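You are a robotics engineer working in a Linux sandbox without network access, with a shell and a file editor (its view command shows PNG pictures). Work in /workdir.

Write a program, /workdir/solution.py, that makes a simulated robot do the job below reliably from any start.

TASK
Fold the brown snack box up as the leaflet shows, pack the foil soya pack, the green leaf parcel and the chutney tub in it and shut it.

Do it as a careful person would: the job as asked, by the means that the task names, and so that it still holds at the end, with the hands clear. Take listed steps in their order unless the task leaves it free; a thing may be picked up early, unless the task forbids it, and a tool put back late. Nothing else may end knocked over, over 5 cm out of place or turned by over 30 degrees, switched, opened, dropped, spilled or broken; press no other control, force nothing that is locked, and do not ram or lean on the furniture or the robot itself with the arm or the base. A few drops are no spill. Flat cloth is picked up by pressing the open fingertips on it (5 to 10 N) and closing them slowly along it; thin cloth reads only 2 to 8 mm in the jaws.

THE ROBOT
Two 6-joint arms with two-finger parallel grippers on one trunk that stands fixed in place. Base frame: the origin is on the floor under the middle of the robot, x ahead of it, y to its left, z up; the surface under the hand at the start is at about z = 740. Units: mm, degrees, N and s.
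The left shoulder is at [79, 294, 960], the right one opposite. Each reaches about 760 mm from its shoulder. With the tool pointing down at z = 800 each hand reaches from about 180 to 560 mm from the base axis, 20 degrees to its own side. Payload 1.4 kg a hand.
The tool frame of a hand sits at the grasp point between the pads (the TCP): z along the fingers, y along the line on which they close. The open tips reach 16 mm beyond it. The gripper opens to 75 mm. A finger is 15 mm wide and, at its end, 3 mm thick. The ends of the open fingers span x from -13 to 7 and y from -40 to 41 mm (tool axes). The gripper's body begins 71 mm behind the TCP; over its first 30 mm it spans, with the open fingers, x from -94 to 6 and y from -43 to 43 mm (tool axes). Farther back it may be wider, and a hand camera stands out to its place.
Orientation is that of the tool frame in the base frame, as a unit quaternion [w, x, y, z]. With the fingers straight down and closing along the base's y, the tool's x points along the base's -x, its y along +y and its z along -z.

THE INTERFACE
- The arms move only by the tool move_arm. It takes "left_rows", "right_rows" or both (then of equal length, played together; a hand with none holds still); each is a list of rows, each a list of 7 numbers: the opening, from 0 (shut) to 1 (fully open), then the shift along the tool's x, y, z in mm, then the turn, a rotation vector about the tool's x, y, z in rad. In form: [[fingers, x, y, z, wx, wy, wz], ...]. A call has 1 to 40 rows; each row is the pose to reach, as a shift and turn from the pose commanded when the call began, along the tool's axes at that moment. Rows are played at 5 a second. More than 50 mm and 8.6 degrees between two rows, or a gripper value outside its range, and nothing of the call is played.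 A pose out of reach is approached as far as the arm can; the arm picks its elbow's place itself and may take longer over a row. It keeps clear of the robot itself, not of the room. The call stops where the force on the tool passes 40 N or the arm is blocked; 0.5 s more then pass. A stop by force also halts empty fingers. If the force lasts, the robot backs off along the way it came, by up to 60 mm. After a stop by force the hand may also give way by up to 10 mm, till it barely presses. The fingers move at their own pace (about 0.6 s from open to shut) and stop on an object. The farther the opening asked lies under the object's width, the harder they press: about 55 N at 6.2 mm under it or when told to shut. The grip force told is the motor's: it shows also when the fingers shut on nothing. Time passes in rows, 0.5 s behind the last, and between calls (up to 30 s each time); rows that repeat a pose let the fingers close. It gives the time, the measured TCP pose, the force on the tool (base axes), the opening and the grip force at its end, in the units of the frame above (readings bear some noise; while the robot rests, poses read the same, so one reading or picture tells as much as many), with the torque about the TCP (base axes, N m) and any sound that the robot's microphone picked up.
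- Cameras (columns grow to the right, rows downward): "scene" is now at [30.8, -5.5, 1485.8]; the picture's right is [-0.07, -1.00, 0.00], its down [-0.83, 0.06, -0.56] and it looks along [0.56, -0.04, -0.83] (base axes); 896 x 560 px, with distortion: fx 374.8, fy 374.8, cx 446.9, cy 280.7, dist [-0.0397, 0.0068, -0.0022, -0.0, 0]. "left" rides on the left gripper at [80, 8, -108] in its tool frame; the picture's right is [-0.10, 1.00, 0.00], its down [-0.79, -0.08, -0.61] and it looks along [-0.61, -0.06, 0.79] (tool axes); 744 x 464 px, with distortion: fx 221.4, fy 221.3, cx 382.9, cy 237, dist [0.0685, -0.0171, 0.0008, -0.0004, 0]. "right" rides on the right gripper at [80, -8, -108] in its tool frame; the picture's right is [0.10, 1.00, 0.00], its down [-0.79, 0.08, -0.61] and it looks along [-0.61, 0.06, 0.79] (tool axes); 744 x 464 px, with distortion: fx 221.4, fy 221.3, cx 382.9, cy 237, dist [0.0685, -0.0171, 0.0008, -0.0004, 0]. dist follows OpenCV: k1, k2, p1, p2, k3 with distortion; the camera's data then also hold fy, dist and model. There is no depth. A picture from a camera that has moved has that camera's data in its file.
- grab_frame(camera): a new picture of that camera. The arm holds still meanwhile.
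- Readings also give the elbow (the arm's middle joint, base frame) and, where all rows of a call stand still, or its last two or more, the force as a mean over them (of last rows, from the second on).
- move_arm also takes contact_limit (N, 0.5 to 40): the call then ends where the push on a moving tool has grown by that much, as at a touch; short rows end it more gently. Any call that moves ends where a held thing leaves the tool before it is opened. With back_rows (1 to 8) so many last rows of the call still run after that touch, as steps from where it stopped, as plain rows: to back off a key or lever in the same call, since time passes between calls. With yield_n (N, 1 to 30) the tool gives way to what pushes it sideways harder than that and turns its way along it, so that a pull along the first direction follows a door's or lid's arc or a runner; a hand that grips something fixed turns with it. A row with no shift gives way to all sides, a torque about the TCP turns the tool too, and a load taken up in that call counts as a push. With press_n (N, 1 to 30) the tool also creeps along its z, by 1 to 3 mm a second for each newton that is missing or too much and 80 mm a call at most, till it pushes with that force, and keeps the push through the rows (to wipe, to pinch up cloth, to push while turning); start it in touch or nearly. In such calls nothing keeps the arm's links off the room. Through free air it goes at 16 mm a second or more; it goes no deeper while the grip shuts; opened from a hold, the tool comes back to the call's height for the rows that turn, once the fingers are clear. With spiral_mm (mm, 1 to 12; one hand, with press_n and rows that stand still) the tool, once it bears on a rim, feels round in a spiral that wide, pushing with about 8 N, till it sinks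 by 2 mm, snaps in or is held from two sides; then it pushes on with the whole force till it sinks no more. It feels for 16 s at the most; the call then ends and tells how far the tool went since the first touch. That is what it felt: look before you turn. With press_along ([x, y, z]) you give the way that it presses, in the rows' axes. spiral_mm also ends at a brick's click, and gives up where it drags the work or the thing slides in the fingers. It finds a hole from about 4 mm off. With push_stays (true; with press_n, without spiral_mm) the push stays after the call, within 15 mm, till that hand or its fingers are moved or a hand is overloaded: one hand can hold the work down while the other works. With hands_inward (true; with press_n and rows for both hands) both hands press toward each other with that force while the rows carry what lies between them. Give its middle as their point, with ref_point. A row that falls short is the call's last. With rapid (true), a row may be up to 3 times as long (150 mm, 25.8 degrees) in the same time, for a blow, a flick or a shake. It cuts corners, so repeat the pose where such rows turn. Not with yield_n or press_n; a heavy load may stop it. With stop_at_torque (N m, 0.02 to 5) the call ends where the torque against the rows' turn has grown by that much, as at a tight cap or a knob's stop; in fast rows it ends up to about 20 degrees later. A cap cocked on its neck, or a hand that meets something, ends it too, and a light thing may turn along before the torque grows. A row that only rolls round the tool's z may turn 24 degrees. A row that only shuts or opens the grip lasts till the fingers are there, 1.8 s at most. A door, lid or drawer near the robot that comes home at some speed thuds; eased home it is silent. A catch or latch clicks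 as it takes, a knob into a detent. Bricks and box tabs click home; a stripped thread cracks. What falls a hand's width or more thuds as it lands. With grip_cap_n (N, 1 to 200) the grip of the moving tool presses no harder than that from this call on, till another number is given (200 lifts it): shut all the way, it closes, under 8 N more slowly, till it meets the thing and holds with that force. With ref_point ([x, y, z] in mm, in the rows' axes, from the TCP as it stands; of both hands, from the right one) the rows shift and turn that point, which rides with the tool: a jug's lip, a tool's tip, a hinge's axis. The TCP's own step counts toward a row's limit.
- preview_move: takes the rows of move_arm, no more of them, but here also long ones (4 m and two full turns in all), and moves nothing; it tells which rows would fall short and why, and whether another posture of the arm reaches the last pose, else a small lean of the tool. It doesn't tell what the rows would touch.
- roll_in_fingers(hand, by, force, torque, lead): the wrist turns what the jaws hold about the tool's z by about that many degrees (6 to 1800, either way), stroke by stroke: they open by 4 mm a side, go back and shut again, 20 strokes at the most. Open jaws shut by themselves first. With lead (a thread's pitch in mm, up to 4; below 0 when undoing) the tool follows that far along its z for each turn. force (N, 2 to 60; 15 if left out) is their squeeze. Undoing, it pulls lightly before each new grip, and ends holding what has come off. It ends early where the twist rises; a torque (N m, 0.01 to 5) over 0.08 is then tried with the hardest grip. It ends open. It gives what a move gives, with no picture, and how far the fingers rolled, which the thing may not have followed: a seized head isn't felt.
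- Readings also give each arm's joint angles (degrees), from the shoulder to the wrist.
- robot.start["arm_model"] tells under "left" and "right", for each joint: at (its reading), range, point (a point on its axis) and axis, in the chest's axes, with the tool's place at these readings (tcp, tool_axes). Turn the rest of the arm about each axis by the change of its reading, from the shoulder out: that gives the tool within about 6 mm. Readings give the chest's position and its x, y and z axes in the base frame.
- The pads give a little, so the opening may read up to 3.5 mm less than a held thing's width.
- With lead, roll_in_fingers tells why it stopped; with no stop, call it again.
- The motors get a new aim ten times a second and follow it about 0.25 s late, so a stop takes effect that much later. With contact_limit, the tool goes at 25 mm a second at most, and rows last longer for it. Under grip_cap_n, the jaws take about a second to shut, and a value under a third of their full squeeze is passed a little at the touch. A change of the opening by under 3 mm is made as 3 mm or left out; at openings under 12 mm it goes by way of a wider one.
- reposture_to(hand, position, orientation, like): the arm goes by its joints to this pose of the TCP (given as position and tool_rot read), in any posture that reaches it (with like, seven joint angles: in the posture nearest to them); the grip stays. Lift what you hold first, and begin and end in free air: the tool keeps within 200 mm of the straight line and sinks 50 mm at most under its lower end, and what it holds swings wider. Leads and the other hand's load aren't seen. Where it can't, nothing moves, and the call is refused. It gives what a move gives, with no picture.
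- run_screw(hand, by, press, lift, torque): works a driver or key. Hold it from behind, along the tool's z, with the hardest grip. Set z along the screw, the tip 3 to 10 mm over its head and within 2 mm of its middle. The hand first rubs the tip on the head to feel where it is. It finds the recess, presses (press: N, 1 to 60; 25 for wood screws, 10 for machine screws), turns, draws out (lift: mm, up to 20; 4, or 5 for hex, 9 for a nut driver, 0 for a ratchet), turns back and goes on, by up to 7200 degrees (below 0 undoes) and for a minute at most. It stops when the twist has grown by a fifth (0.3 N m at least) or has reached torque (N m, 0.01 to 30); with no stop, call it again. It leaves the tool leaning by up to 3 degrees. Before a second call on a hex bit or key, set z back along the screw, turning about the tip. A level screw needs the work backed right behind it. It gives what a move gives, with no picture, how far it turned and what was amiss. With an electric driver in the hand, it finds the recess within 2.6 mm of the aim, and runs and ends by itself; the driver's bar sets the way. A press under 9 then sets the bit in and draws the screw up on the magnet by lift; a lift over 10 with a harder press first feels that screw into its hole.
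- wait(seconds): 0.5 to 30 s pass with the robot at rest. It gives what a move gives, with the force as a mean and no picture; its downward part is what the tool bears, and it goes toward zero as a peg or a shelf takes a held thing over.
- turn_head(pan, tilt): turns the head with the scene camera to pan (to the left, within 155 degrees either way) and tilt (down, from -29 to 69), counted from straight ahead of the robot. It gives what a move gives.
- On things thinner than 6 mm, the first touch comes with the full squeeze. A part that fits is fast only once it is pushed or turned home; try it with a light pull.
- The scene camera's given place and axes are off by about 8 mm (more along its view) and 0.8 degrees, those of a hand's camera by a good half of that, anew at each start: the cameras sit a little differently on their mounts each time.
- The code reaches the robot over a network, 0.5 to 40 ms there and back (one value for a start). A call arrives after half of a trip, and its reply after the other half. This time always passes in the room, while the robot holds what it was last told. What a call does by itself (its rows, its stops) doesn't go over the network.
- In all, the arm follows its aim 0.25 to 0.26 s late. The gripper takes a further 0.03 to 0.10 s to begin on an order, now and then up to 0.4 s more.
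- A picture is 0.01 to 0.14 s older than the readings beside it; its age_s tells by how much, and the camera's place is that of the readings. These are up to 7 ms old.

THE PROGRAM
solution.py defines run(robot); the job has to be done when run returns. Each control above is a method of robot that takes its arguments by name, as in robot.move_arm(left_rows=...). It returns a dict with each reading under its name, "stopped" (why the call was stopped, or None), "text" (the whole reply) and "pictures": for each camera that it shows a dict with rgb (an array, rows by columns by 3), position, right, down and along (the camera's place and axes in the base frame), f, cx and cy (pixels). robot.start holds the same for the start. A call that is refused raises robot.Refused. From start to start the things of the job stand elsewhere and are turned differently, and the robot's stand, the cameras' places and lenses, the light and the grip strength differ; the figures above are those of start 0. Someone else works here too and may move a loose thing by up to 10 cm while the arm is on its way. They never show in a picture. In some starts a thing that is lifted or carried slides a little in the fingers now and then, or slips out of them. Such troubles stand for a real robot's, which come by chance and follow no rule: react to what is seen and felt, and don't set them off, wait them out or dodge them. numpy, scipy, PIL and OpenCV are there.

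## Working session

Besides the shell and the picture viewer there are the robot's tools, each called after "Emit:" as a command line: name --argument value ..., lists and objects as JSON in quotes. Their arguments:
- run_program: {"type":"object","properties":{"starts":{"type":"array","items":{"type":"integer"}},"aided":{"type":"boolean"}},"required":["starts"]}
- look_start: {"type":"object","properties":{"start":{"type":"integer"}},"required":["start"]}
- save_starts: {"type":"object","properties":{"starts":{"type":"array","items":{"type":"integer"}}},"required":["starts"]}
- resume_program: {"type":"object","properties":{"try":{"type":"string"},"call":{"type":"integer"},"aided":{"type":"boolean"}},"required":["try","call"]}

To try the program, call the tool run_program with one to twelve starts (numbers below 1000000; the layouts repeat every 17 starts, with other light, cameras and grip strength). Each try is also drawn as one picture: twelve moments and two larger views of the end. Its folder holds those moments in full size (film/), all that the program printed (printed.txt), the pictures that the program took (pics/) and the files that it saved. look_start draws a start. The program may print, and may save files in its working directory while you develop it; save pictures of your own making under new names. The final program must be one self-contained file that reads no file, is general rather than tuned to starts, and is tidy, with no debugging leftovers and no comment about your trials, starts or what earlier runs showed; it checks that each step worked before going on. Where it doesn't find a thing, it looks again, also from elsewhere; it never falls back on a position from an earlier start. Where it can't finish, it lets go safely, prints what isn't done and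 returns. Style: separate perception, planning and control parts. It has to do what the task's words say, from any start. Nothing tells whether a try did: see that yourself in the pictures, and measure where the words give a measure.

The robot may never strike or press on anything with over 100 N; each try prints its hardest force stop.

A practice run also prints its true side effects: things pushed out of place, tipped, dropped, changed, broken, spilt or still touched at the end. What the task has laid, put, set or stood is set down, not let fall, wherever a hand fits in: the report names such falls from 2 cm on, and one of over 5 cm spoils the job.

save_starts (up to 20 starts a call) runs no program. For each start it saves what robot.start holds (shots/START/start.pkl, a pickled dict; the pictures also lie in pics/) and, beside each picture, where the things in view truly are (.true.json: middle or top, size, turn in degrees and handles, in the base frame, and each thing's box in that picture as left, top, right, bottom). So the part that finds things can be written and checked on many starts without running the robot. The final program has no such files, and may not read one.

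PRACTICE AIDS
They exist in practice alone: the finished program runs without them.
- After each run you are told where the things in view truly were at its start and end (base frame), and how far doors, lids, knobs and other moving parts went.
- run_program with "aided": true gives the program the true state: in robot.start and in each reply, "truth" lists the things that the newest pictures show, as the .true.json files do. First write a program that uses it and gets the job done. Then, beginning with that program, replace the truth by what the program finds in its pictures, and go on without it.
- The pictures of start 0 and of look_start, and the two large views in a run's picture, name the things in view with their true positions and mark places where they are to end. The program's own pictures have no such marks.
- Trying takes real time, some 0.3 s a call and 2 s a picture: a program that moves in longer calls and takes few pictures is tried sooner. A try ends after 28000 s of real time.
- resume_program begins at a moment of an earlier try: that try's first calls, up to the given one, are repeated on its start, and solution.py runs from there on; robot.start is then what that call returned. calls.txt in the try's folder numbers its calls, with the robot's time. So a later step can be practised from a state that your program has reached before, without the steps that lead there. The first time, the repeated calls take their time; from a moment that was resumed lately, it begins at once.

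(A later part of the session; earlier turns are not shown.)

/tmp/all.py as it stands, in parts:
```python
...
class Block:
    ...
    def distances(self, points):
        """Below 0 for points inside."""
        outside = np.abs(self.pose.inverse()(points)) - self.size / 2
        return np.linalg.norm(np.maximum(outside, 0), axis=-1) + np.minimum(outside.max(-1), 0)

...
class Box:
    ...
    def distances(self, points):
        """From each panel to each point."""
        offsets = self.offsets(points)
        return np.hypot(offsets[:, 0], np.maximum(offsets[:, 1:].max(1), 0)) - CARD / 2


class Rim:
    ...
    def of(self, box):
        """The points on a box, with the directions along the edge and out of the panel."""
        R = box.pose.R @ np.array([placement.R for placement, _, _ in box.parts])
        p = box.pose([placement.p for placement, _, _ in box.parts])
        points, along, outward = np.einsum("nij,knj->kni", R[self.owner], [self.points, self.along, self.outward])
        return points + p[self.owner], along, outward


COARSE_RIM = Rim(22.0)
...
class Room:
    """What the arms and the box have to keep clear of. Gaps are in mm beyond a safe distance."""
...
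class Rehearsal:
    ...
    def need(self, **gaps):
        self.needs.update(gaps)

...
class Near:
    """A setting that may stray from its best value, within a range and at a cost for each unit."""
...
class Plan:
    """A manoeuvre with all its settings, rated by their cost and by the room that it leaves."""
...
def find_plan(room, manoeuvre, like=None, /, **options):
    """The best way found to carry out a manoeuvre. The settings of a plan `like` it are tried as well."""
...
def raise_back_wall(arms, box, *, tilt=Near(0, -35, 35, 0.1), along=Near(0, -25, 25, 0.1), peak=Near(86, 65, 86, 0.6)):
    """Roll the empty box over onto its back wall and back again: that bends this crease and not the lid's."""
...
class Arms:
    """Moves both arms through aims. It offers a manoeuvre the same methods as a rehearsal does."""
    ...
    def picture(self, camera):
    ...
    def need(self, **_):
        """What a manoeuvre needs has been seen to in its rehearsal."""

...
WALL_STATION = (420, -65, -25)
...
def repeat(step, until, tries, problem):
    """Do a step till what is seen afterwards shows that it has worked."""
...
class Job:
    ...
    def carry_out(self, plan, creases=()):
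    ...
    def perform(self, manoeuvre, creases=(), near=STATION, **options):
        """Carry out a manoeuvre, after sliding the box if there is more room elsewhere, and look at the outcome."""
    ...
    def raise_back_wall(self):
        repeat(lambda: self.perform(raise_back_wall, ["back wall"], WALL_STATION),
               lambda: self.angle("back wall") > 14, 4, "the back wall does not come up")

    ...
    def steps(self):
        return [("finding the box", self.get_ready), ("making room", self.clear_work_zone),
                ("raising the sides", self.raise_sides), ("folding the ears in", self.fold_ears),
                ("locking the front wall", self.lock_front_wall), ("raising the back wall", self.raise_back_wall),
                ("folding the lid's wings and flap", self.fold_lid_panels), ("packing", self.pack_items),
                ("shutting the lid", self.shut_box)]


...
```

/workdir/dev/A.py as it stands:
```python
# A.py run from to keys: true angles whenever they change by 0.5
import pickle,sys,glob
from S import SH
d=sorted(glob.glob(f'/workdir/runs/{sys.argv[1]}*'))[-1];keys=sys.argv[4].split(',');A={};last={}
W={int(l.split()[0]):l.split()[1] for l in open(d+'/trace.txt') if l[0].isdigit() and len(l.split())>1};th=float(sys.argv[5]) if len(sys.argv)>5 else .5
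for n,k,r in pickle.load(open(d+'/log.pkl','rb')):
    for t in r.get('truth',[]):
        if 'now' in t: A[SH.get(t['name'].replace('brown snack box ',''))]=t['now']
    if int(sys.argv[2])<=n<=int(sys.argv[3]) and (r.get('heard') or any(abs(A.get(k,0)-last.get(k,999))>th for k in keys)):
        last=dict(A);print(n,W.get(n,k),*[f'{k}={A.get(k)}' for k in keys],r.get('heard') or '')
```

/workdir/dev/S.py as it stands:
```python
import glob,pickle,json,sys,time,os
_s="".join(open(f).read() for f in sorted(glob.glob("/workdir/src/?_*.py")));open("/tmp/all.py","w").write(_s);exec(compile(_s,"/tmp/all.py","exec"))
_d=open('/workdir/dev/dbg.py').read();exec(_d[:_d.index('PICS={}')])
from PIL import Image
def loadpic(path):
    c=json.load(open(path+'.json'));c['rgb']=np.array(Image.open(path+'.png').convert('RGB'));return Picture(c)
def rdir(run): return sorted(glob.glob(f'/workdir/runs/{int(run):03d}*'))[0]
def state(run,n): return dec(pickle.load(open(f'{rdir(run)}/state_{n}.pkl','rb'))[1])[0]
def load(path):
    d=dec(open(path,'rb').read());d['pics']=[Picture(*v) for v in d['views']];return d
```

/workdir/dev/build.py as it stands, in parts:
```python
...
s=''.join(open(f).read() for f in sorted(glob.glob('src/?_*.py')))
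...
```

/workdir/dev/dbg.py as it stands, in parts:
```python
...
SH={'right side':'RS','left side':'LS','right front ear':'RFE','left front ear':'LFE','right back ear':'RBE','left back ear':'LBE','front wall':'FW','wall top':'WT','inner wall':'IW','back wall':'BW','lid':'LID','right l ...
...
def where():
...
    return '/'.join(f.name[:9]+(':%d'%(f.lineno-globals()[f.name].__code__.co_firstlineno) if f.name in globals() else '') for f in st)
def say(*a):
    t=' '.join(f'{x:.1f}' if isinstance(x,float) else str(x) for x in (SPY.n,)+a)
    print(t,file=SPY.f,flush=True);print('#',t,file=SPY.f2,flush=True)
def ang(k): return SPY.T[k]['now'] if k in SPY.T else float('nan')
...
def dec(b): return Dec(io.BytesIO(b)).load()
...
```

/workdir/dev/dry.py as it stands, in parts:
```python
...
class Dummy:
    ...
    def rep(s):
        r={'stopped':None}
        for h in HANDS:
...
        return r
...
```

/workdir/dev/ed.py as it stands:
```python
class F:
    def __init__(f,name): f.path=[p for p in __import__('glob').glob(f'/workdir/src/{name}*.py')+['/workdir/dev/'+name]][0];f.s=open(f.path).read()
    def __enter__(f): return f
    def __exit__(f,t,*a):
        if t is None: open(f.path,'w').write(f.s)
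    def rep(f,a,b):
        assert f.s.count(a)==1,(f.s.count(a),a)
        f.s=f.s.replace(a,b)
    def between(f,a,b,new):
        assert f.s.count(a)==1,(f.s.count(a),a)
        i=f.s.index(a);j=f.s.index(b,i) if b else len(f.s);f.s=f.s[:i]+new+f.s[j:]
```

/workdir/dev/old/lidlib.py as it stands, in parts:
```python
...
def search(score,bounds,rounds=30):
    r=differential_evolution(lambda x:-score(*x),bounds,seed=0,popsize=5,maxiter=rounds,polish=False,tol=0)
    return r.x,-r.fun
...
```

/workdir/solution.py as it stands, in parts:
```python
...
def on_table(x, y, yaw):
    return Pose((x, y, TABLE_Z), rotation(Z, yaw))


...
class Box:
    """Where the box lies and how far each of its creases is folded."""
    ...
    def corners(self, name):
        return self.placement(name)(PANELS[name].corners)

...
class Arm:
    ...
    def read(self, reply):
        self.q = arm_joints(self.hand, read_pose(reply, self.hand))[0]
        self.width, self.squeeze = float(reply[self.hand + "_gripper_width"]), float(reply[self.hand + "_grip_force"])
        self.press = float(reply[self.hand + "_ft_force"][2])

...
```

```bash
cd /workdir/dev; python A.py 097_start136 539 720 BW,LID 0.7; echo; python A.py 097_start135 492 680 BW,LID 0.7; echo;  python A.py 097_start102 735 900 BW,LID 0.7
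```

```text
539 raise_bac:12 BW=17.0 LID=-3.4 
591 fold_lid_:18/take_hold:5 BW=17.4 LID=1.2 
592 fold_lid_:19 BW=40.5 LID=0.5 
596 fold_lid_:22/release:3 BW=40.5 LID=-1.0 
602 park/reach BW=14.8 LID=-1.0 
637 slide:11 BW=16.6 LID=-1.6 
666 fold_lid_:18/take_hold:5 BW=16.7 LID=1.8 
667 fold_lid_:19 BW=8.8 LID=-2.6 
669 fold_lid_:21 BW=8.8 LID=0.0 
671 fold_lid_:22/release:3 BW=8.8 LID=-1.0 
677 park/reach BW=14.7 LID=-1.0 
719 fold_lid_:19 BW=14.6 LID=1.2 

492 raise_bac:12 BW=28.6 LID=-0.9 
516 slide:11 BW=27.9 LID=-1.5 
519 slide:12/settle BW=28.7 LID=-1.5 
521 slide:13/release:3 BW=27.3 LID=-1.9 
544 fold_lid_:18/take_hold:5 BW=27.1 LID=1.2 
545 fold_lid_:19 BW=52.4 LID=1.6 
547 fold_lid_:21 BW=27.3 LID=-0.9 
616 fold_lid_:18/take_hold:5 BW=26.7 LID=1.5 
617 fold_lid_:19 BW=16.8 LID=-3.1 
619 fold_lid_:21 BW=17.0 LID=-0.2 
627 park/reach BW=25.3 LID=-0.7 
667 fold_lid_:18/take_hold:5 BW=24.7 LID=0.2 
668 fold_lid_:19 BW=24.7 LID=1.3 
670 fold_lid_:21 BW=24.7 LID=0.0 

735 park/reach BW=17.3 LID=-2.9 
758 slide:12/settle BW=16.5 LID=-2.9 
786 fold_lid_:18/take_hold:5 BW=17.1 LID=1.3 
787 fold_lid_:19 BW=39.8 LID=0.6 
789 fold_lid_:21 BW=39.8 LID=-1.8 
797 park/reach BW=15.7 LID=-1.9 
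829 slide:11 BW=17.2 LID=-2.4 
859 fold_lid_:18/take_hold:5 BW=13.5 LID=0.9 
860 fold_lid_:19 BW=8.1 LID=-2.8 
862 fold_lid_:21 BW=15.3 LID=-0.5 
```

```bash
cd /workdir/dev; cat > /tmp/a.py <<'E'
import pickle,sys,glob
from S import SH
res=[]
for d in sorted(glob.glob('/workdir/runs/09[017]*')+glob.glob('/workdir/runs/08[158]*')):
    try: W={int(l.split()[0]):l.split()[1] for l in open(d+'/trace.txt') if l[0].isdigit() and len(l.split())>1}
    except: continue
    if not any(v.startswith('raise_bac') for v in W.values()): continue
    A={};o=[]
    for n,k,r in pickle.load(open(d+'/log.pkl','rb')):
        for t in r.get('truth',[]):
            if 'now' in t: A[SH.get(t['name'].replace('brown snack box ',''))]=t['now']
        if W.get(n,'').startswith('raise_bac'): o.append((k,r.get('t'),A.get('BW'),A.get('LID'),A.get('LBE'),A.get('RBE')))
        elif o and len(o)>4: break
    i=[j for j,x in enumerate(o) if x[0]=='wait']
    if not i: continue
    i=i[0]
    res.append((o[i+1][2],d.split('/')[-1],'peak',o[i-1][2],o[i][2],'lid',o[i+1][3],'ears',o[i-1][4:],'dt',[round(o[j][1]-o[j-1][1],1) for j in (i-1,i,i+1)]))
for r in sorted(res): print(*r)
E
OMP_NUM_THREADS=1 python - </tmp/a.py
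```

```text
17.0 097_start102 peak 81.8 81.8 lid -2.9 ears (89.8, 90.6) dt [4.5, 2.6, 4.5]
17.2 090_start62 peak 80.5 80.5 lid -2.9 ears (89.5, 90.3) dt [4.3, 2.5, 4.4]
17.4 088_start46 peak 81.3 81.3 lid -2.8 ears (89.2, 90.8) dt [4.7, 2.5, 4.5]
17.6 091_start67 peak 83.7 83.8 lid -2.8 ears (89.8, 90.1) dt [4.7, 2.5, 4.8]
17.7 081_start25 peak 83.7 83.7 lid -2.8 ears (89.4, 90.7) dt [4.8, 2.5, 4.7]
18.0 085_start31 peak 85.0 85.0 lid -2.8 ears (89.7, 90.6) dt [4.9, 2.5, 4.8]
20.7 097_start113 peak 83.5 83.6 lid -2.4 ears (90.0, 89.8) dt [4.7, 2.6, 4.7]
24.1 091_start64 peak 81.2 81.3 lid -1.7 ears (90.1, 90.5) dt [4.6, 2.5, 4.5]
27.4 091_start65 peak 80.3 80.4 lid -1.0 ears (89.0, 90.4) dt [4.5, 2.5, 4.5]
27.9 090_start60 peak 80.5 80.6 lid -1.0 ears (89.7, 89.9) dt [4.4, 2.5, 4.3]
28.0 090_start52 peak 81.3 81.3 lid -1.0 ears (89.6, 90.0) dt [4.5, 2.5, 4.6]
28.1 088_start48 peak 81.6 81.6 lid -0.9 ears (89.7, 90.5) dt [4.5, 2.6, 4.5]
28.5 088_start22 peak 82.5 82.5 lid -1.0 ears (89.3, 89.8) dt [4.8, 2.5, 4.8]
28.6 097_start135 peak 83.2 83.2 lid -0.9 ears (90.0, 89.7) dt [4.8, 2.5, 4.7]
28.9 085_start21 peak 84.8 84.9 lid -0.9 ears (89.8, 90.8) dt [4.7, 2.6, 4.7]
29.0 081_start28 peak 85.0 85.0 lid -0.9 ears (89.4, 90.0) dt [4.7, 2.5, 4.8]
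29.0 097_start122 peak 84.4 84.5 lid -1.0 ears (89.2, 89.2) dt [4.8, 2.5, 4.7]
29.1 097_start119 peak 83.9 84.0 lid -0.9 ears (89.3, 89.2) dt [4.9, 2.5, 4.7]
29.2 090_start54 peak 84.8 84.8 lid -0.9 ears (89.3, 89.4) dt [4.8, 2.5, 4.9]
29.3 081_start32 peak 84.5 84.6 lid -1.0 ears (89.3, 90.2) dt [4.7, 2.5, 4.8]
29.3 085_start29 peak 85.0 85.0 lid -1.0 ears (89.8, 91.1) dt [4.9, 2.6, 4.8]
29.3 085_start49 peak 84.4 84.4 lid -0.9 ears (90.2, 90.3) dt [4.8, 2.5, 4.8]
29.3 091_start61 peak 84.7 84.7 lid -1.0 ears (90.0, 89.2) dt [4.7, 2.5, 4.8]
29.4 085_start19 peak 84.5 84.8 lid -0.9 ears (89.4, 90.5) dt [4.7, 2.5, 4.8]
```

```bash
cd /workdir/dev; cat > /tmp/a.py <<'E'
import glob,re,sys,pickle
sys.path.insert(0,'/workdir')
import solution as s, numpy as np
res=[]
for d in sorted(glob.glob('/workdir/runs/0[7-9]*')):
    try: L=open(d+'/log.txt').read().split('\n')
    except: continue
    for i,l in enumerate(L):
        w=l.split()
        if len(w)>1 and w[1]=='raise_back_wall':
            for m in L[i+1:i+6]:
                if ' look ' in m:
                    b=re.search(r'BW=(-?\d+)(/(-?\d+))?',m);p=re.search(r'\((.*?)\)',m)
                    x,y,yaw=map(float,p[1].split(','))
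                    box=s.Box(s.on_table(x,y,yaw))
                    pts=np.vstack([box.corners(n) for n in ('flap','left wing','right wing','lid')])
                    c=pts[pts[:,0].argmin()]; f=box.corners('flap'); e=f[f[:,0].argmin()]
                    res.append((round(c[0]),round(c[1]),round(e[0]),round(e[1]),'BW',int(b[3] or b[1]),d.split('/')[-1].replace('start','')));break
            break
print(' | '.join(' '.join(map(str,r)) for r in sorted(res)))
E
OMP_NUM_THREADS=1 python - </tmp/a.py; ls ../runs/097_start136/pics | awk -F_ '$1>=520 && $1<=550'
```

```text
139 -239 167 -326 BW 18 079_14 | 145 -259 175 -346 BW 15 088_30 | 152 -290 170 -380 BW 15 088_46 | 152 -289 170 -379 BW 0 081_18 | 156 -287 174 -377 BW 11 081_29 | 156 -282 183 -370 BW 15 085_31 | 157 -265 175 -355 BW 15 097_115 | 159 -258 180 -347 BW 15 090_62 | 159 -207 191 -293 BW 28 079_4 | 160 -294 179 -384 BW 14 097_136 | 160 -269 185 -357 BW 15 088_37 | 162 -342 181 -432 BW 28 097_119 | 162 -259 183 -348 BW 16 085_35 | 163 -302 182 -392 BW 15 081_25 | 164 -339 195 -425 BW 27 091_84 | 165 -353 192 -441 BW 16 091_67 | 165 -332 193 -419 BW 30 079_5 | 165 -292 195 -379 BW 28 090_54 | 165 -286 195 -373 BW 29 091_81 | 165 -277 193 -364 BW 25 091_71 | 166 -293 190 -381 BW 29 085_19 | 166 -286 190 -374 BW 28 081_28 | 166 -286 193 -374 BW 28 088_44 | 166 -281 191 -369 BW 25 097_133 | 166 -274 191 -362 BW 27 090_52 | 166 -265 191 -353 BW 24 088_42 | 167 -329 189 -418 BW 15 097_102 | 167 -299 195 -386 BW 29 081_32 | 167 -286 197 -373 BW 15 088_50 | 167 -283 195 -370 BW 28 090_59 | 167 -263 194 -351 BW 15 090_58 | 167 -249 206 -332 BW 26 097_123 | 168 -275 193 -363 BW 26 097_131 | 168 -247 190 -336 BW 15 090_51 | 169 -293 194 -381 BW 26 079_11 | 169 -281 194 -369 BW 24 091_64 | 169 -279 197 -366 BW 27 085_41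 | 169 -270 197 -357 BW 26 079_3 | 169 -261 193 -349 BW 26 085_40 | 170 -317 191 -406 BW 27 091_79 | 170 -310 212 -345 BW 27 085_21 | 170 -282 201 -368 BW 29 078_7 | 170 -279 198 -366 BW 26 085_27 | 171 -283 196 -371 BW 26 081_20 | 171 -276 199 -363 BW 27 097_135 | 171 -273 198 -361 BW 27 090_60 | 171 -270 199 -357 BW 27 097_129 | 171 -269 198 -357 BW 27 088_48 | 171 -255 212 -337 BW 27 091_72 | 175 -279 205 -366 BW 28 091_63 | 175 -268 203 -355 BW 26 085_43 | 176 -290 203 -378 BW 29 091_61 | 176 -285 203 -373 BW 28 079_13 | 176 -279 204 -366 BW 27 088_22 | 177 -296 220 -331 BW 27 090_55 | 177 -281 205 -368 BW 1 081_23 | 177 -278 205 -365 BW 25 090_53 | 178 -296 205 -384 BW 28 091_78 | 179 -289 204 -377 BW 29 085_25 | 179 -280 207 -367 BW 28 079_0 | 179 -277 206 -365 BW 27 090_66 | 179 -267 207 -354 BW 25 091_73 | 180 -283 205 -371 BW 27 085_17 | 180 -283 208 -370 BW 28 079_2 | 181 -287 211 -374 BW 27 079_10 | 181 -264 209 -351 BW 26 090_56 | 182 -287 210 -374 BW 27 097_124 | 182 -283 214 -369 BW 28 085_29 | 182 -278 210 -365 BW 26 090_57 | 182 -262 223 -344 BW 27 088_38 | 183 -277 211 -364 BW 26 091_65 | 184 -294 214 -381 BW 19 097_113 | 185 -293 219 -378 BW 26 081_33 | 201 -380 240 -463 BW 28 097_122 | 206 -347 249 -382 BW 29 085_49 | 229 -313 275 -344 BW 8 076_7 | 238 -307 286 -335 BW 15 076_1 | 251 -322 300 -349 BW 34 075_6
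520_scene.json
520_scene.png
```

```bash
cd /workdir/dev; cat build.py; echo ------; cat x.py; echo ------; cat one.py; echo -----; cat w.py; ls ../runs/097_start136/state_* | tr '\n' ' '
```

```text
import sys,glob,base64,zlib,pickle,os
# build.py experiment.py [try mark]
os.chdir('/workdir')
s=''.join(open(f).read() for f in sorted(glob.glob('src/?_*.py')))
if len(sys.argv)>1:
    st=None
    if len(sys.argv)>2:
        d=glob.glob(f'runs/{sys.argv[2]}*')[0];b=open(f'{d}/state_{sys.argv[3]}.pkl','rb').read();st=base64.b64encode(zlib.compress(b));print(d,'call',pickle.loads(b)[0])
    s+=open('dev/dbg.py').read()+f'\nSTATE={st!r}\n'+''.join(open('dev/'+f).read() for f in sys.argv[1].split(','))
compile(s,'solution.py','exec');open('solution.py','w').write(s)
------
def experiment(job):
    A=job.arms;a=Aim((400,300,884),attitude(0),75);b=Aim((400,-300,884),attitude(0),75)
    A.jump('left',a);A.jump('right',b)
    for step in (30,6):
        try: A.move({'left':[a.lifted(260)],'right':[b.shifted(100*Y)]},step=step)
        except Interrupted as e: say('INT',e)
        try: A.move({'left':[a],'right':[b]},hold=2)
        except Interrupted as e: say('INT back',e);A.move({'left':[a],'right':[b]},hold=2)
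        say('miss',A.miss('left'),A.miss('right'))
------
class Enough(Exception): pass
_pf=Job.perform
def pf(job,*a,**k): _pf(job,*a,**k);raise Enough
Job.perform=pf
-----
../runs/097_start136/state_106.pkl ../runs/097_start136/state_123.pkl ../runs/097_start136/state_139.pkl ../runs/097_start136/state_152.pkl ../runs/097_start136/state_169.pkl ../runs/097_start136/state_187.pkl ../runs/097_start136/state_201.pkl ../runs/097_start136/state_218.pkl ../runs/097_start136/state_235.pkl ../runs/097_start136/state_252.pkl ../runs/097_start136/state_269.pkl ../runs/097_start136/state_288.pkl ../runs/097_start136/state_322.pkl ../runs/097_start136/state_338.pkl ../runs/097_start136/state_365.pkl ../runs/097_start136/state_389.pkl ../runs/097_start136/state_423.pkl ../runs/097_start136/state_449.pkl ../runs/097_start136/state_470.pkl ../runs/097_start136/state_524.pkl ../runs/097_start136/state_548.pkl ../runs/097_start136/state_57.pkl ../runs/097_start136/state_570.pkl ../runs/097_start136/state_609.pkl ../runs/097_start136/state_623.pkl ../runs/097_start136/state_647.pkl ../runs/097_start136/state_684.pkl ../runs/097_start136/state_696.pkl ../runs/097_start136/state_736.pkl ../runs/097_start136/state_764.pkl ../runs/097_start136/state_795.pkl ../runs/097_start136/state_817.pkl ../runs/097_start136/state_834.pkl ../runs/097_start136/state_84.pkl ../runs/097_start136/state_875.pkl 
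```

```bash
cd /workdir/dev; cat dbg.py
```

```text
import pickle,base64,zlib,traceback,time,io
np.set_printoptions(precision=1,suppress=True,linewidth=200)
SH={'right side':'RS','left side':'LS','right front ear':'RFE','left front ear':'LFE','right back ear':'RBE','left back ear':'LBE','front wall':'FW','wall top':'WT','inner wall':'IW','back wall':'BW','lid':'LID','right lid wing':'RW','left lid wing':'LW','lid flap':'FL'}
KEY={k.replace('lid ',''):v for k,v in SH.items()}
DLIM=5;CHEAT=False;SAVE=True;LASTSTEP=99
def short(n): return KEY.get(n) or (''.join(w[0] for w in n.split()).upper() if ' ' in n else n)
def show(plan):
    o=[]
    for k,v in plan.settings.items():
        d=(plan.manoeuvre.__kwdefaults__ or {}).get(k)
        if k=='room' or (isinstance(d,Near) and abs(d.best-v)<3): continue
        if k=='item': o.append('%s(%d,%d,%d)'%(v.name.split()[1],*v.foot.p[:2],v.foot.yaw))
        elif isinstance(v,Pose): o.append('->(%d,%d,%d)'%(*v.p[:2],v.yaw))
        elif isinstance(v,str): o.append(short(v))
        elif np.isscalar(v): o.append(f'{k}{v:.0f}')
    return f"{plan.manoeuvre.__name__} {' '.join(o)} P{plan.penalty:.0f} "+' '.join(f'{short(k)}:{g:.0f}' for k,g in sorted(plan.gaps.items(),key=lambda kv:kv[1])[:3] if g<4)
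class Spy:
    def __init__(s,r,n=0):
        s.r=r;s.start=r.start;s.Refused=r.Refused;s.n=n;s.T={};s.fresh={};s.log=[];s.job=None;s.t=0;s.G=Pose();s.last={};s.see(r.start);s.f=open('log.txt','w');s.f2=open('trace.txt','w')
    def see(s,r):
        s.t=r.get('t',s.t)
        for t in r.get('truth',[]):
            k=t['name'].replace('brown snack box ','');k=SH.get(k,k);s.T[k]=t;s.fresh[k]=s.n
    def __getattr__(s,k):
        def f(**kw):
            try: r=getattr(s.r,k)(**kw)
            except s.Refused as e: s.n+=1;say('! refused',k,e);raise
            s.n+=1;s.see(r)
            for a,v in r.items():
                if not a.startswith(('left_','right_','chest','head','left joints','right joints')) and a not in('text','t','truth','pictures','stops so far') and not a.startswith('stopped in') and v: say('!',where(),a,str(v)[:130])
            s.log.append((s.n,k,{a:v for a,v in r.items() if a not in('pictures','text')}))
            if k in('move_arm','wait'):
                hs=[h for h in HANDS if h+'_rows' in kw]
                print(s.n,where(),*[f"{h[0].upper()}{len(kw[h+'_rows'])} F{np.round(r[h+'_ft_force']).astype(int)} w{r[h+'_gripper_width']:.1f}" for h in hs],boxs(),changed(),file=s.f2,flush=True)
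            return r
        return f
MAN=set()
def where():
    st=[f for f in traceback.extract_stack() if 'self.perform' not in f.line and f.name in MAN|{'ease','back_out','park','calibrate','settle','reach','release','take_hold','steady','lift_off','pick_up','put_down'}]
    return '/'.join(f.name[:9]+(':%d'%(f.lineno-globals()[f.name].__code__.co_firstlineno) if f.name in globals() else '') for f in st)
def say(*a):
    t=' '.join(f'{x:.1f}' if isinstance(x,float) else str(x) for x in (SPY.n,)+a)
    print(t,file=SPY.f,flush=True);print('#',t,file=SPY.f2,flush=True)
def ang(k): return SPY.T[k]['now'] if k in SPY.T else float('nan')
def changed():
    o=[]
    for k in SH.values():
        if k in SPY.T and abs(ang(k)-SPY.last.get(k,0))>1.5: SPY.last[k]=ang(k);o.append(f'{k}={ang(k):.0f}')
    for k in ITEM_SIZES:
        if k in SPY.T and np.abs(np.subtract(SPY.T[k]['centre'],SPY.last.get(k,0))).max()>3: SPY.last[k]=SPY.T[k]['centre'];o.append('%s(%d,%d,%d,t%d)'%(k.split()[1],*SPY.G(SPY.last[k]),SPY.T[k].get('tilt',0)))
    return ' '.join(o)
def tbox():
    b=SPY.T['brown snack box'];return on_table(*b['centre'][:2],b['yaw']+180)
def boxs():
    b=SPY.T.get('brown snack box')
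    if not b: return ''
    P=SPY.G@tbox();v=np.r_[P.p[:2],b['centre'][2],P.yaw,b['tilt']]
    if np.abs(v-SPY.last.get('box',0)).max()<1.5: return ''
    SPY.last['box']=v;return '@(%d,%d,%d,%d,t%d)'%tuple(v)
def tB(): return Box(SPY.G@tbox(),{k:ang(v) for k,v in KEY.items() if v in SPY.T})
def titems(): return {k:Item(k,SPY.G@on_table(*SPY.T[k]['centre'][:2],wrap(SPY.T[k]['yaw'],180)*(k!=TUB))) for k in ITEM_SIZES if k in SPY.T}
class Enc(pickle.Pickler):
    def persistent_id(s,o):
        if isinstance(o,Spy): return ('spy',)
        if isinstance(o,type) and globals().get(o.__name__) is o and o.__module__==Pose.__module__: return ('cls',o.__name__)
        for h in HANDS:
            if o is PARKING[h]: return ('park',h)
class Dec(pickle.Unpickler):
    def persistent_load(s,p): return globals().get('SPY') if p[0]=='spy' else globals()[p[1]] if p[0]=='cls' else PARKING[p[1]]
def enc(o): b=io.BytesIO();Enc(b).dump(o);return b.getvalue()
def dec(b): return Dec(io.BytesIO(b)).load()
def mark():
    pickle.dump((SPY.n,enc((SPY.job,SPY.G,SPY.step)),SPY.T),open(f'state_{SPY.n}.pkl','wb'))
PICS={}
_pi=Picture.__init__
def pi(self,data,camera=None): _pi(self,data,camera);self.data=data
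Picture.__init__=pi
_pic=Arms.picture
def pic(self,camera):
    p=_pic(self,camera);PICS[camera]=p;return p
Arms.picture=pic
def dump(name,cams,**more):
    if SAVE: open(f'{name}_{SPY.n:04d}.pkl','wb').write(enc(dict(views=[({k:(np.array(v) if k=='rgb' else v) for k,v in dict(PICS[c].data).items()},PICS[c].camera) for c in cams],true=SPY.T and tB(),items=titems(),table=SPY.job.room.table,**more)))
_look=Job.look
def look(job,*creases,**k):
    prior=job.room.box;t0=time.process_time();_look(job,*creases,**k);b=job.room.box
    dump('look',('scene',*HANDS),prior=prior,creases=creases,est=b)
    names=[n for c in creases for n in guesses_for(c)[0]];o=['(%d,%d,%d)'%(*b.pose.p[:2],b.pose.yaw)]
    if SPY.T:
        t=tB();e=t.pose.step_to(b.pose)[[0,1,5]]
        if np.abs(e*[1,1,2]).max()>2: o.append(f'ERR{e}')
        for n in KEY:
            bad=bool(abs(b.angles[n]-t.angles[n])>5)
            if n in names or abs(b.angles[n]-t.angles[n])>9: o.append(f'{KEY[n]}={b.angles[n]:.0f}'+(f'/{t.angles[n]:.0f}'+'*'*(n in names))*bad)
        for n,i in titems().items():
            if n not in job.items: o.append(n.split()[1]+' unseen')
            elif np.linalg.norm(job.items[n].foot.p-i.foot.p)>6: o.append(n.split()[1]+f' off{(job.items[n].foot.p-i.foot.p)[:2]}')
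        if CHEAT: job.room.box=t;job.note_things(PICS['scene'])
    else: o+=[f'{KEY[n]}={b.angles[n]:.0f}' for n in names]
    say('  look',*o);mark()
Job.look=look
_run=Plan.run
def prun(plan,arms):
    if isinstance(arms,Rehearsal): return _run(plan,arms)
    MAN.add(plan.manoeuvre.__name__);say(show(plan))
    try: return _run(plan,arms)
    except Exception as e: say('! INT',str(e)[:100]);raise
Plan.run=prun
_conf=Arms.moved_things
def conf(self,hand):
    r=_conf(self,hand)
    if r-set(self[hand].aim.touching or () if self[hand].aim.shut else ()): dump('confirm',('scene',hand),landmarks=self.landmarks);say('! moved',*r)
    return r
Arms.moved_things=conf
_loc=Arms.locate
def loc(self,hand,item):
    try:
        r=_loc(self,hand,item);t=titems().get(item.name)
        say('  locate','unseen' if r is item else item.foot.step_to(r.foot)[[0,1,5]],'err',t and t.foot.step_to(r.foot)[[0,1,5]]);return r
    finally: dump('locate',(hand,),item=item)
Arms.locate=loc
def whole(job):
    for k,(name,step) in enumerate(job.steps()):
        if SPY.step<=k<=LASTSTEP:
            SPY.step=k;step()
            if k==0:
                if SPY.T: SPY.G=job.room.box.pose@tbox().inverse()
                L=job.leaflet;say('ready views',*[len(job.arms[h].calibration.views) for h in HANDS],'G',SPY.T and tbox().step_to(job.room.box.pose)[[0,1,5]],'leaflet',L and np.r_[L.pose((-70,0,-150))[:2],L.pose.yaw,L.size[1]].round());mark()
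    say('DONE')
experiment=whole
Arms.slack=frozenset()
def run(robot):
    global SPY
    if STATE:
        n,j,T=pickle.loads(zlib.decompress(base64.b64decode(STATE)));SPY=Spy(robot,n);SPY.T={**T,**SPY.T};job,SPY.G,SPY.step=dec(j)
    else: SPY=Spy(robot);job=Job(SPY);SPY.step=0
    SPY.job=job
    try: experiment(job)
    except Exception as e:
        say('FAILED',repr(e)[:150],[] if isinstance(e,Failed) else [f'{f.name}:{f.line[:60]}' for f in traceback.extract_tb(e.__traceback__)[-4:]])
    pickle.dump(SPY.log,open('log.pkl','wb'));SPY.last={};say('end t=%d cpu=%d'%(SPY.t,time.process_time()),boxs(),changed())
```

```bash
cd /workdir/dev; cat > x.py <<'E'
_send=Arms.send
def send(self,steps,**o):
    if 'raise_bac:12' not in where(): return _send(self,steps,**o)
    for k in range(0,len(steps),2):
        _send(self,steps[k:k+2],**o);say('bw',ang('BW'),ang('LID'),ang('FL'),ang('LW'),ang('RW'),SPY.T['brown snack box']['tilt'])
        if k>=8: self.picture('scene')
    return len(steps),'',0
Arms.send=send
def experiment(job):
    job.carry_out(find_plan(job.room,raise_back_wall),['back wall'])
E
python build.py x.py 097_start136 524
```

```text
runs/097_start136 call 524
```

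Emit:
resume_program --try "097_start136" --call 524 --aided true

```text
start 136: the program ran to its end; ended at 984 s after 35 calls; force stops 0; side effects: snack box right dust is still touched; picture: runs/098_start136/film.png
truly, at the start (base frame, mm): brown snack box middle [456.0, -72.0, 741.0], turned -165.0 degrees; foil soya pack middle [407.0, 190.0, 750.0], turned 29.0 degrees; brown snack box inside top [456.0, -74.0, 743.0], turned -165.0 degrees; green leaf parcel middle [540.0, 312.0, 750.0], turned 55.0 degrees; chutney tub middle [661.0, 146.0, 750.0], turned -19.0 degrees; brown snack box right front ear middle [316.0, 11.0, 741.0], turned to -0.0 degrees (shut 90.0, open 0.0); brown snack box right side middle [346.0, -102.0, 741.0], turned to 0.0 degrees (shut 90.0, open 0.0); brown snack box inner wall middle [409.0, 99.0, 741.0], turned to -0.0 degrees (shut 90.0, open 0.0); brown snack box wall top middle [417.0, 71.0, 741.0], turned to -0.0 degrees (shut 90.0, open 0.0); brown snack box front wall middle [425.0, 42.0, 741.0], turned to -0.0 degrees (shut 90.0, open 0.0); brown snack box right back ear middle [378.0, -215.0, 741.0], turned to 0.0 degrees (shut 90.0, open 0.0); brown snack box left front ear middle [534.0, 71.0, 741.0], turned to -0.0 degrees (shut 90.0, open 0.0); brown snack box back wall middle [487.0, -186.0, 741.0], turned to -0.0 degrees (shut 90.0, open 0.0); brown snack box left side middle [565.0, -43.0, 741.0], turned to 0.0 degrees (shut 90.0, open 0.0); brown snack box right lid wing middle [418.0, -326.0, 741.0], turned to 0.0 degrees (shut 90.0, open 0.0); brown snack box left back ear middle [596.0, -156.0, 741.0], turned to 0.0 degrees (shut 90.0, open 0.0)
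truly, at the end (base frame, mm): brown snack box middle [397.0, -102.0, 743.0], turned 150.0 degrees; foil soya pack middle [415.0, 263.0, 750.0], turned 1.0 degrees; brown snack box inside top [396.0, -104.0, 744.0], turned 150.0 degrees; green leaf parcel middle [540.0, 312.0, 750.0], turned 55.0 degrees; chutney tub middle [326.0, 324.0, 750.0], turned 20.0 degrees; brown snack box lid flap middle [231.0, -390.0, 803.0], turned to 0.0 degrees (shut 90.0, open 0.0); brown snack box lid middle [284.0, -299.0, 777.0], turned to -2.9 degrees (shut 90.0, open 0.0); brown snack box left lid wing middle [371.0, -353.0, 778.0], turned to 0.3 degrees (shut 90.0, open 0.0); brown snack box right lid wing middle [193.0, -250.0, 778.0], turned to 0.0 degrees (shut 90.0, open 0.0); brown snack box back wall middle [338.0, -204.0, 749.0], turned to 17.4 degrees (shut 90.0, open 0.0); brown snack box left back ear middle [402.0, -208.0, 768.0], turned to 90.1 degrees (shut 90.0, open 0.0); brown snack box right back ear middle [303.0, -150.0, 769.0], turned to 89.8 degrees (shut 90.0, open 0.0); brown snack box left side middle [472.0, -146.0, 769.0], turned to 90.2 degrees (shut 90.0, open 0.0); brown snack box right side middle [322.0, -59.0, 769.0], turned to 89.1 degrees (shut 90.0, open 0.0)
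truly, parts that move: brown snack box right front ear turns from 90 (shut) to 0 (open) degrees: -0 at the start, -64.3 to 162.2 on the way, 89.6 at the end; brown snack box right side turns from 90 (shut) to 0 (open) degrees: 0 at the start, 0 to 158 on the way, 89.1 at the end; brown snack box inner wall turns from 90 (shut) to 0 (open) degrees: -0 at the start, -0 to 109.2 on the way, 94.7 at the end; brown snack box wall top turns from 90 (shut) to 0 (open) degrees: -0 at the start, -0.1 to 97.2 on the way, 84.5 at the end; brown snack box front wall turns from 90 (shut) to 0 (open) degrees: -0 at the start, -0.8 to 90.4 on the way, 89.5 at the end; brown snack box right back ear turns from 90 (shut) to 0 (open) degrees: 0 at the start, -64.6 to 161.7 on the way, 89.8 at the end; brown snack box left front ear turns from 90 (shut) to 0 (open) degrees: -0 at the start, -38.9 to 156.2 on the way, 89.6 at the end; brown snack box back wall turns from 90 (shut) to 0 (open) degrees: -0 at the start, -2.2 to 81.2 on the way, 17.4 at the end
```

```bash
cd /workdir/dev; cat ../runs/098_start136/log.txt | cut -c1-150; ls ../runs/098_start136/pics | grep png | tr '\n' ' '
```

```text
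524 raise_back_wall tilt-6 along-4 peak83 P3 
535 bw 74.0 -0.0 0.0 0.3 0.0 74
536 bw 66.2 -0.0 0.0 0.3 0.0 66
537 bw 58.1 0.1 0.0 0.3 0.0 58
538 bw 50.3 0.0 0.0 0.3 0.0 50
539 bw 42.2 -0.0 0.0 0.3 0.0 42
541 bw 34.8 -0.0 0.0 0.3 0.0 35
543 bw 28.5 -0.9 0.0 0.3 0.0 27
545 bw 28.2 -0.9 0.0 0.3 0.0 20
547 bw 27.2 -1.2 0.0 0.3 0.0 12
549 bw 17.5 -2.8 0.0 0.3 0.0 1
559   look (417,-105,-30) BW=15
559 end t=983 cpu=2 @(417,-105,743,-30,t1) RS=89 LS=90 RFE=90 LFE=90 RBE=90 LBE=90 FW=90 WT=84 IW=95 BW=17 LID=-3 tub(351,321,750,t0) soya(440,258,750
577_right.png 582_right.png 583_scene.png 593_scene.png 595_scene.png 597_scene.png 599_scene.png 601_scene.png 603_scene.png 610_scene.png 611_left.png 612_right.png 
```

```bash
cd /workdir/dev; grep -n "class ArmCalibration" -A75 ../src/b_perception.py; grep -h "ready views" ../runs/09[017]*/log.txt ../runs/08[58]*/log.txt | sed 's/.*G //; s/leaflet.*//' | tr '\n' ' '
```

```text
141:class ArmCalibration:
142-    """Tells where a tool truly is from where its motors read it.
143-
144-    The model has an offset for each joint, an error of the arm's root, give under the arm's own
145-    weight and a correction of the camera's mount. It is fitted to views of the flat blank.
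146-    """
147-
148-    PRIOR = np.r_[[2.5] * 6, 16, 10, 2, 0.4, 1.0, 1.0, 0.7, 6.0, [1.2] * 3, [0.2] * 3]
149-    SCATTER = np.diag(np.square([0.7, 0.7, 0.7, 0.15, 0.15, 0.15]))
150-
151-    def __init__(self, hand, mount):
152-        self.hand, self.mount = hand, mount
153-        self.params = np.zeros(len(self.PRIOR))
154-        self.views = []
155-
156-    def sag(self, q, params):
157-        tool, points, axes = arm_chain(self.hand, q)
158-        return -np.cross(axes, tool([-25, 0, -100]) - points)[:, 2] / 1000 * np.repeat(params[12:14], 3)
159-
160-    def true_pose(self, q, params=None):
161-        params = self.params if params is None else params
162-        tool = arm_chain(self.hand, q + params[:6] + self.sag(q, params))[0]
163-        root = Pose(arm_root(self.hand))
164-        return root.nudged(params[6:12]) @ root.inverse() @ tool
165-
166-    def unbent_joints(self, tool):
167-        """The readings for a true pose of the tool if the arm had no weight, and their margin."""
168-        root = Pose(arm_root(self.hand))
169-        return arm_joints(self.hand, root @ root.nudged(self.params[6:12]).inverse() @ tool, self.params[:6])
170-
171-    def joints_for(self, tool):
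172-        """The readings at which the tool is truly at this pose."""
173-        q = self.unbent_joints(tool)[0]
174-        return q - self.sag(q, self.params)
175-
176-    def camera(self, q, params=None):
177-        params = self.params if params is None else params
178-        return self.true_pose(q, params) @ self.mount.nudged(params[14:])
179-
180-    def add_view(self, q, camera, covariance):
181-        whitening = np.linalg.inv(np.linalg.cholesky(0.25 * covariance + self.SCATTER))
182-        self.views.append((q, camera, whitening))
183-
184-        def misses(params):
185-            return np.concatenate([w @ seen.step_to(self.camera(at, params)) for at, seen, w in self.views])
186-
187-        for scale in (100, 3):
188-            self.params, _ = robust_fit(misses, self.params, self.PRIOR, scale, rounds=1)
189-
190-
191-def disc(diameter):
192-    return cv2.getStructuringElement(cv2.MORPH_ELLIPSE, (int(diameter) | 1,) * 2)
193-
194-
195-def contours(mask):
196-    """The outlines of a mask's patches, the largest first."""
197-    found = cv2.findContours(mask.astype(np.uint8), cv2.RETR_EXTERNAL, cv2.CHAIN_APPROX_NONE)[0]
198-    return sorted(found, key=cv2.contourArea, reverse=True)
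199-
200-
201-class TopView:
202-    """A picture as seen from straight above, for things at one height over the table."""
203-
204-    STEP, CORNER = 1.5, np.array([100.0, -850.0])
205-
206-    def __init__(self, picture, height=0.0):
207-        self.picture = picture
208-        cells = np.stack(np.meshgrid(np.arange(560), np.arange(1000)), -1)
209-        self.points = np.insert(self.CORNER + self.STEP * cells, 2, TABLE_Z + height, axis=-1)
210-
211-    def mask(self, colour):
212-        return self.picture.shows(colour, self.points)
213-
214-    def cleaned(self, mask, widest_gap, least_width):
215-        mask = cv2.morphologyEx(mask.astype(np.uint8), cv2.MORPH_CLOSE, disc(widest_gap / self.STEP))
216-        return cv2.morphologyEx(mask, cv2.MORPH_OPEN, disc(least_width / self.STEP)) > 0
[10.4  1.8  0.9]  [ 5.9  0.7 -1. ]  [ -6.  -10.7  -0.2]  [-1.9 14.6  0.8]  [-1.7 -5.9 -0.5]  [-9.   5.6 -0.2]  [-0.4  2.8  0.3]  [ 7.5 -7.1 -0. ]  [ 1.5 -7.1 -0.6]  [7.6 1.5 1.3]  [11.6  3.8  0. ]  [10.6 -5.6 -0.3]  [-2.4  8.  -0. ]  [-11.4  -3.5  -0.2]  [ 9.1 -3.7  0.7]  [-4.  11.3  0.6]  [ 8.9  4.8 -0.5]  [-14.8 -12.8   0.9]  [-5.4 -3.2 -0.9]  [-1.8 -1.2  0.7]  [4.7 6.  0.5]  [10.2  0.9  0.1]  [-7.9 -5.1  0.6]  [1.1 7.4 0.2]  [13.9  4.  -0. ]  [26.9  8.9  1. ]  [14.3  2.2 -1. ]  [-0.5  0.6  0.2]  [-17.6   8.9   1.2]  [0.9 1.2 0.2]  [-4.1  1.8  0.5]  [-4.   4.6  0.5]  [6.  1.7 0.2]  [-4.  -8.5  0.4]  [ 9.   3.  -1.8]  [18.9 -9.8 -0.7]  [ 11.6 -11.3  -0.1]  [-4.4  5.1 -1.1]  [ -0.3 -14.1  -0.2]  [ 18.  -10.1   0.1]  [-1.5 -2.2  0.7]  [15.4  0.4  0.7]  [5.3 9.3 0. ]  [15.5  0.8 -0.9]  [ 6.7 -4.  -1.4]  [5.6 6.7 0.4]  [-1.2  6.  -0.1]  [-16.4  -2.2   0.2]  [-2.1  4.1  1. ]  [ 18.  -10.1   0.1]  [15.4  0.4  0.7]  [ 3.3 -0.5  0. ]  [ 11.4 -11.2   0.4]  [ 5.6 -8.5  0. ]  [  1.7 -11.2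   0.7]  [-10.6   6.   -0.7]  [ 3.7 -8.1  0.2]  [9.5 8.5 0.6]  [0.3 8.1 0.7]  [14.3  0.8 -0.8]  
```

```bash
cd /workdir/dev; python build.py w.py; cp ../solution.py /tmp/dbgsol.py; python build.py; cat > /tmp/a.py <<'E'
import glob,re,sys,pickle
sys.path.insert(0,'/tmp')
import dbgsol as s, numpy as np
R=[]
for d in sorted(glob.glob('/workdir/runs/09[017]*')+glob.glob('/workdir/runs/08[58]*')):
    f=sorted(glob.glob(d+'/state_*.pkl'))[0]
    try: n,j,T=pickle.load(open(f,'rb'));job,G,_=s.dec(j)
    except Exception as e: print(d,e);continue
    p=np.array([150,-280,780.]);g=G(p)-p
    R.append([g[0],g[1],*[job.arms[h].calibration.params[k] for k in (6,7) for h in ('left','right')]])
R=np.array(R);print(len(R),R[:,:2].std(0),np.abs(R[:,0]).max())
for k,c in((0,[2,3]),(1,[4,5])):
    m=R[:,c].mean(1);print(np.corrcoef(R[:,k],m)[0,1],np.polyfit(m,R[:,k],1),(R[:,k]-m).std(),np.abs(R[:,k]-m).max())
E
OMP_NUM_THREADS=1 python - </tmp/a.py
```

```text
60 [8.4 7.5] 22.589241292541203
0.8246176617689168 [0.5 1.2] 8.628445466527968 17.710417258496456
0.9613513950856504 [ 0.9 -1.1] 2.368194673158933 7.256376908904908
```

```bash
cd /workdir/dev; for r in 076_start7 076_start1 081_start23; do n=$(grep -m1 " raise_back_wall" ../runs/$r/log.txt | cut -d' ' -f1); awk -v a=$n -v b=$((n+22)) '{n=($1=="#")?$2:($1=="miss")?n:$1} n>=a && n<=b' ../runs/$r/trace.txt | grep -v "settle\|reach\|miss" | cut -c1-150; echo; done; bash T 097_start113 637 655
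```

```text
# 617   look (383,-47,-8) ERR[-3.2  1.4 -0.1]
# 617 raise_back_wall yaw90 tilt6 along3 P2 
626 raise_bac:8/take_hold:3 L5 F[ 2 -1  0] w39.8  
628 raise_bac:8/take_hold:5 L7 F[-3  2  1] w8.5 @(386,-46,742,-8,t0) 
634 raise_bac:10 R4 F[ 1 -1  0] w0.0  
635 raise_bac:12 L6 F[ 3 -3 -2] w8.5 @(388,-42,751,-8,t6) 
636 raise_bac:13 R5 F[ 2 -4 -1] w0.0 @(392,-36,750,-8,t5) 
637 raise_bac:14 L5 F[-4  5  3] w8.5 R5 F[-1 -1 -2] w0.0 @(391,-38,742,-8,t0) LID=10
638 raise_bac:15 R27 F[-5 -3 -1] w0.0  LID=96 FL=2
639 raise_bac:16  

# 746   look (380,-33,-4)
# 746 raise_back_wall yaw90 tilt3 handle_along-16 P1 
754 raise_bac:8/take_hold:3 L5 F[0 1 1] w39.6  
757 raise_bac:8/take_hold:5 L7 F[0 0 0] w8.6  
767 raise_bac:10 R4 F[-1  0  2] w0.0  
768 raise_bac:12 L6 F[ 4 -2 -1] w8.6 @(383,-29,752,-5,t6) WT=78 IW=102

# 413   look (411,-65,-24) FW=89 WT=80 IW=96
# 413 raise_back_wall  P0 
# 421 ! moved box
# 421 ! INT the box has moved
422 back_out R1 F[3 3 0] w39.9  
423 back_out R3 F[1 1 0] w39.9  
424 back_out R7 F[-6 -4 -3] w39.9  
# 430   look (412,-65,-24) BW=1
# 430 raise_back_wall  P0 

# 637 look (414,-74,-23) FW=88 WT=78 IW=96
# 637 raise_back_wall tilt-7 along-6 P2 
642 :9/take_hold:3 R5 F[0 0 1] w39.9 
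643 :9/take_hold:5 R7 F[-2 0 3] w8.8 @(413,-77,742,-23,t0) 
644 :10 R21 F[2 0 5] w8.8 @(379,-154,833,-22,t84) FW=90 BW=84
645 :11 
646 :12 R21 F[-6 -5 0] w8.8 @(415,-76,742,-23,t0) BW=21 LID=-2
647 :13/release:2/ease R3 F[-4 -3 1] w8.8 
648 :13/release:3 R3 F[0 -1 0] w39.5 
649 :13/release:4 R4 F[0 -1 -2] w39.5 
# 655 look (415,-74,-23) BW=19
# 655 slide left yaw-90 tilt-6 along11 ->(417,42,-25) FW P1 
```

```bash
cd /workdir/dev; cat > /tmp/a.py <<'E'
from ed import F
with F('d') as f:
    f.rep('''def raise_back_wall(arms, box, *, tilt=Near(0, -35, 35, 0.1), along=Near(0, -25, 25, 0.1), peak=Near(86, 65, 86, 0.6)):
    """Roll the empty box over onto its back wall and back again: that bends this crease and not the lid's."""
    crease = box.crease("back wall")
''','''def raise_back_wall(arms, box, *, leeway, tilt=Near(0, -35, 35, 0.1), along=Near(0, -25, 25, 0.1),
                    peak=Near(86, 65, 86, 0.6)):
    """Roll the empty box over onto its back wall and back again: that bends this crease and not the lid's.

    The lid needs some leeway, or it catches under the arms' stand as it rises.
    """
    crease = box.crease("back wall")
    arms.need(leeway=Room.STAND.distances(COARSE_RIM.of(box)[0]).min() - leeway + Plan.AMPLE_GAP)
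''')
with F('f') as f:
    f.rep('''        repeat(lambda: self.perform(raise_back_wall, ["back wall"], WALL_STATION),
''','''        leeways = (Near(gap, 0, gap, 0.8) for gap in (32, 45, 60, 60))
        repeat(lambda: self.perform(raise_back_wall, ["back wall"], WALL_STATION, leeway=next(leeways)),
''')
E
python - </tmp/a.py; python build.py; cat dry.py | head -70; ls ../runs/096_start102; grep -n -i "stop" ../runs/096_start102/calls.txt | head; head -3 ../runs/096_start102/calls.txt
```

```text
# dry run of whole job on a layout with a kinematic dummy: dry.py layout [first_step [last_step]]
from S import *
import os
def layout(s):
    f=[f for f in sorted(glob.glob('../runs/0[7-9]*/state_57.pkl')) if int(f.split('start')[1].split('/')[0])%17==s and f>'../runs/079'][-1]
    j=dec(pickle.load(open(f,'rb'))[1])[0]
    return j.room.table,j.leaflet,j.room.box,j.items
class Dummy:
    class Refused(Exception): pass
    def __init__(s): s.P={h:PARKING[h].tool for h in HANDS};s.W={h:75 for h in HANDS};s.start={**s.rep(),'pictures':pickle.load(open('../shots/0/start.pkl','rb'))['pictures']};s.n=s.rows=0
    def rep(s):
        r={'stopped':None}
        for h in HANDS:
            x,y,z,w=Rotation.from_matrix(s.P[h].R).as_quat();r.update({h+'_position':s.P[h].p,h+'_tool_rot':[w,x,y,z],h+'_gripper_width':s.W[h],h+'_grip_force':0,h+'_ft_force':[0,0,0]})
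        return r
    def move_arm(s,**k):
        s.n+=1
        for h in HANDS:
            if h+'_rows' in k: r=np.array(k[h+'_rows'][-1]);s.P[h]=s.P[h].nudged(np.r_[r[1:4],np.degrees(r[4:])]);s.W[h]=J.arms[h].aim.opening;n=len(k[h+'_rows'])
        s.rows+=n;return s.rep()
    def reposture_to(s,hand,position,orientation): w,x,y,z=orientation;s.P[hand]=Pose(position,Rotation.from_quat([x,y,z,w]).as_matrix());return s.rep()
    def wait(s,**k): return s.rep()

def look(job,*c):
    job.arms.park();job.room.things={**{n:i for n,i in job.items.items() if not job.is_inside(i)},'leaflet':job.leaflet}
_co=Job.carry_out
def carry_out(job,plan,creases=()):
    if plan.manoeuvre is press_tabs or plan.penalty>float(os.environ.get('Q',-1)) or plan.clearance<0: print('  ',show(plan),flush=True)
    else: print('  ',plan.manoeuvre.__name__[:5],end='')
    S=plan.settings;m=plan.manoeuvre;b=job.room.box
    for n,i in job.items.items():
        if job.is_inside(i): job.items[n]=Item(n,plan.outcome.pose@b.pose.inverse()@i.foot)
    i=S.get('item')
    if m is set_aside: job.items[i.name]=Item(i.name,on_table(S['x']+S['x_shift'],S['y'],S['turn']*(i.name!=TUB)))
    if m is rake: job.items[i.name]=Item(i.name,i.foot.shifted((S['stroke']-12)*rotation(Z,S['veer'])@unit(([380,300,0]-i.foot.p)*[1,1,0])))
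    if m is pack: u,v,w=SLOTS[i.name];job.items[i.name]=Item(i.name,b.pose@Pose((u,v,0),rotation(Z,w)))
    if m is pry: a=b.angles[S['name']];plan.outcome=b.folded({S['name']:16 if a<8 else 31 if a<25 else 66})
    if m is crease_over: plan.outcome=plan.outcome.folded({n:-12 for n in carried_by([S['name']])[1:]})
    _co(job,plan,creases)
    if m is roll_front_wall: job.arms.clicks=2
_pt=plan_transit
def pt(room,hand,start,end,other):
    path=_pt(room,hand,start,end,other);g=room.gaps(hand,[a.relaxed(touching=None,box=end.box) for a in [start]+path],[other]);k=min(g,key=lambda k:g[k].min())
    if g[k].min()<-2 and g[k].argmin()>0: print(f'      transit {hand} {k} {g[k].min():.0f} at {g[k].argmin()}/{len(path)}')
    return path
import S;S.plan_transit=pt
Job.look=look;Job.carry_out=carry_out;Arms.moved_things=lambda *a:set();Arms.locate=lambda s,h,i:i;Arms.settle=lambda *a,**k:None
def setup(s):
    global J
    J=Job(Dummy());J.room.table,J.leaflet,J.room.box,J.items=layout(s)
    for h in HANDS: J.arms.jump(h,PARKING[h]);J.arms[h].friction*=0
    J.look();return J
if __name__=='__main__':
  for s in map(int,sys.argv[1].split(',')):
    setup(s);t0=time.time();o=J.room.table.outline;print('LAYOUT',s,'table',o[:,0].min().round(),o[:,1].max().round(),'leaflet',J.leaflet.pose((-70,0,-150))[:2].round(),round(J.leaflet.pose.yaw),round(J.leaflet.size[1]))
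    try:
        for name,step in J.steps()[1:int(sys.argv[2]) if len(sys.argv)>2 else None]: step()
    except Failed as e: print('FAILED',e)
    print('   calls',J.robot.n,'rows',J.robot.rows,'cpu',round(time.time()-t0))
calls.txt
film
film.png
pics
printed.txt
solution.py
1 1.0 s reposture_to
2 2.6 s reposture_to
3 3.8 s turn_head
```

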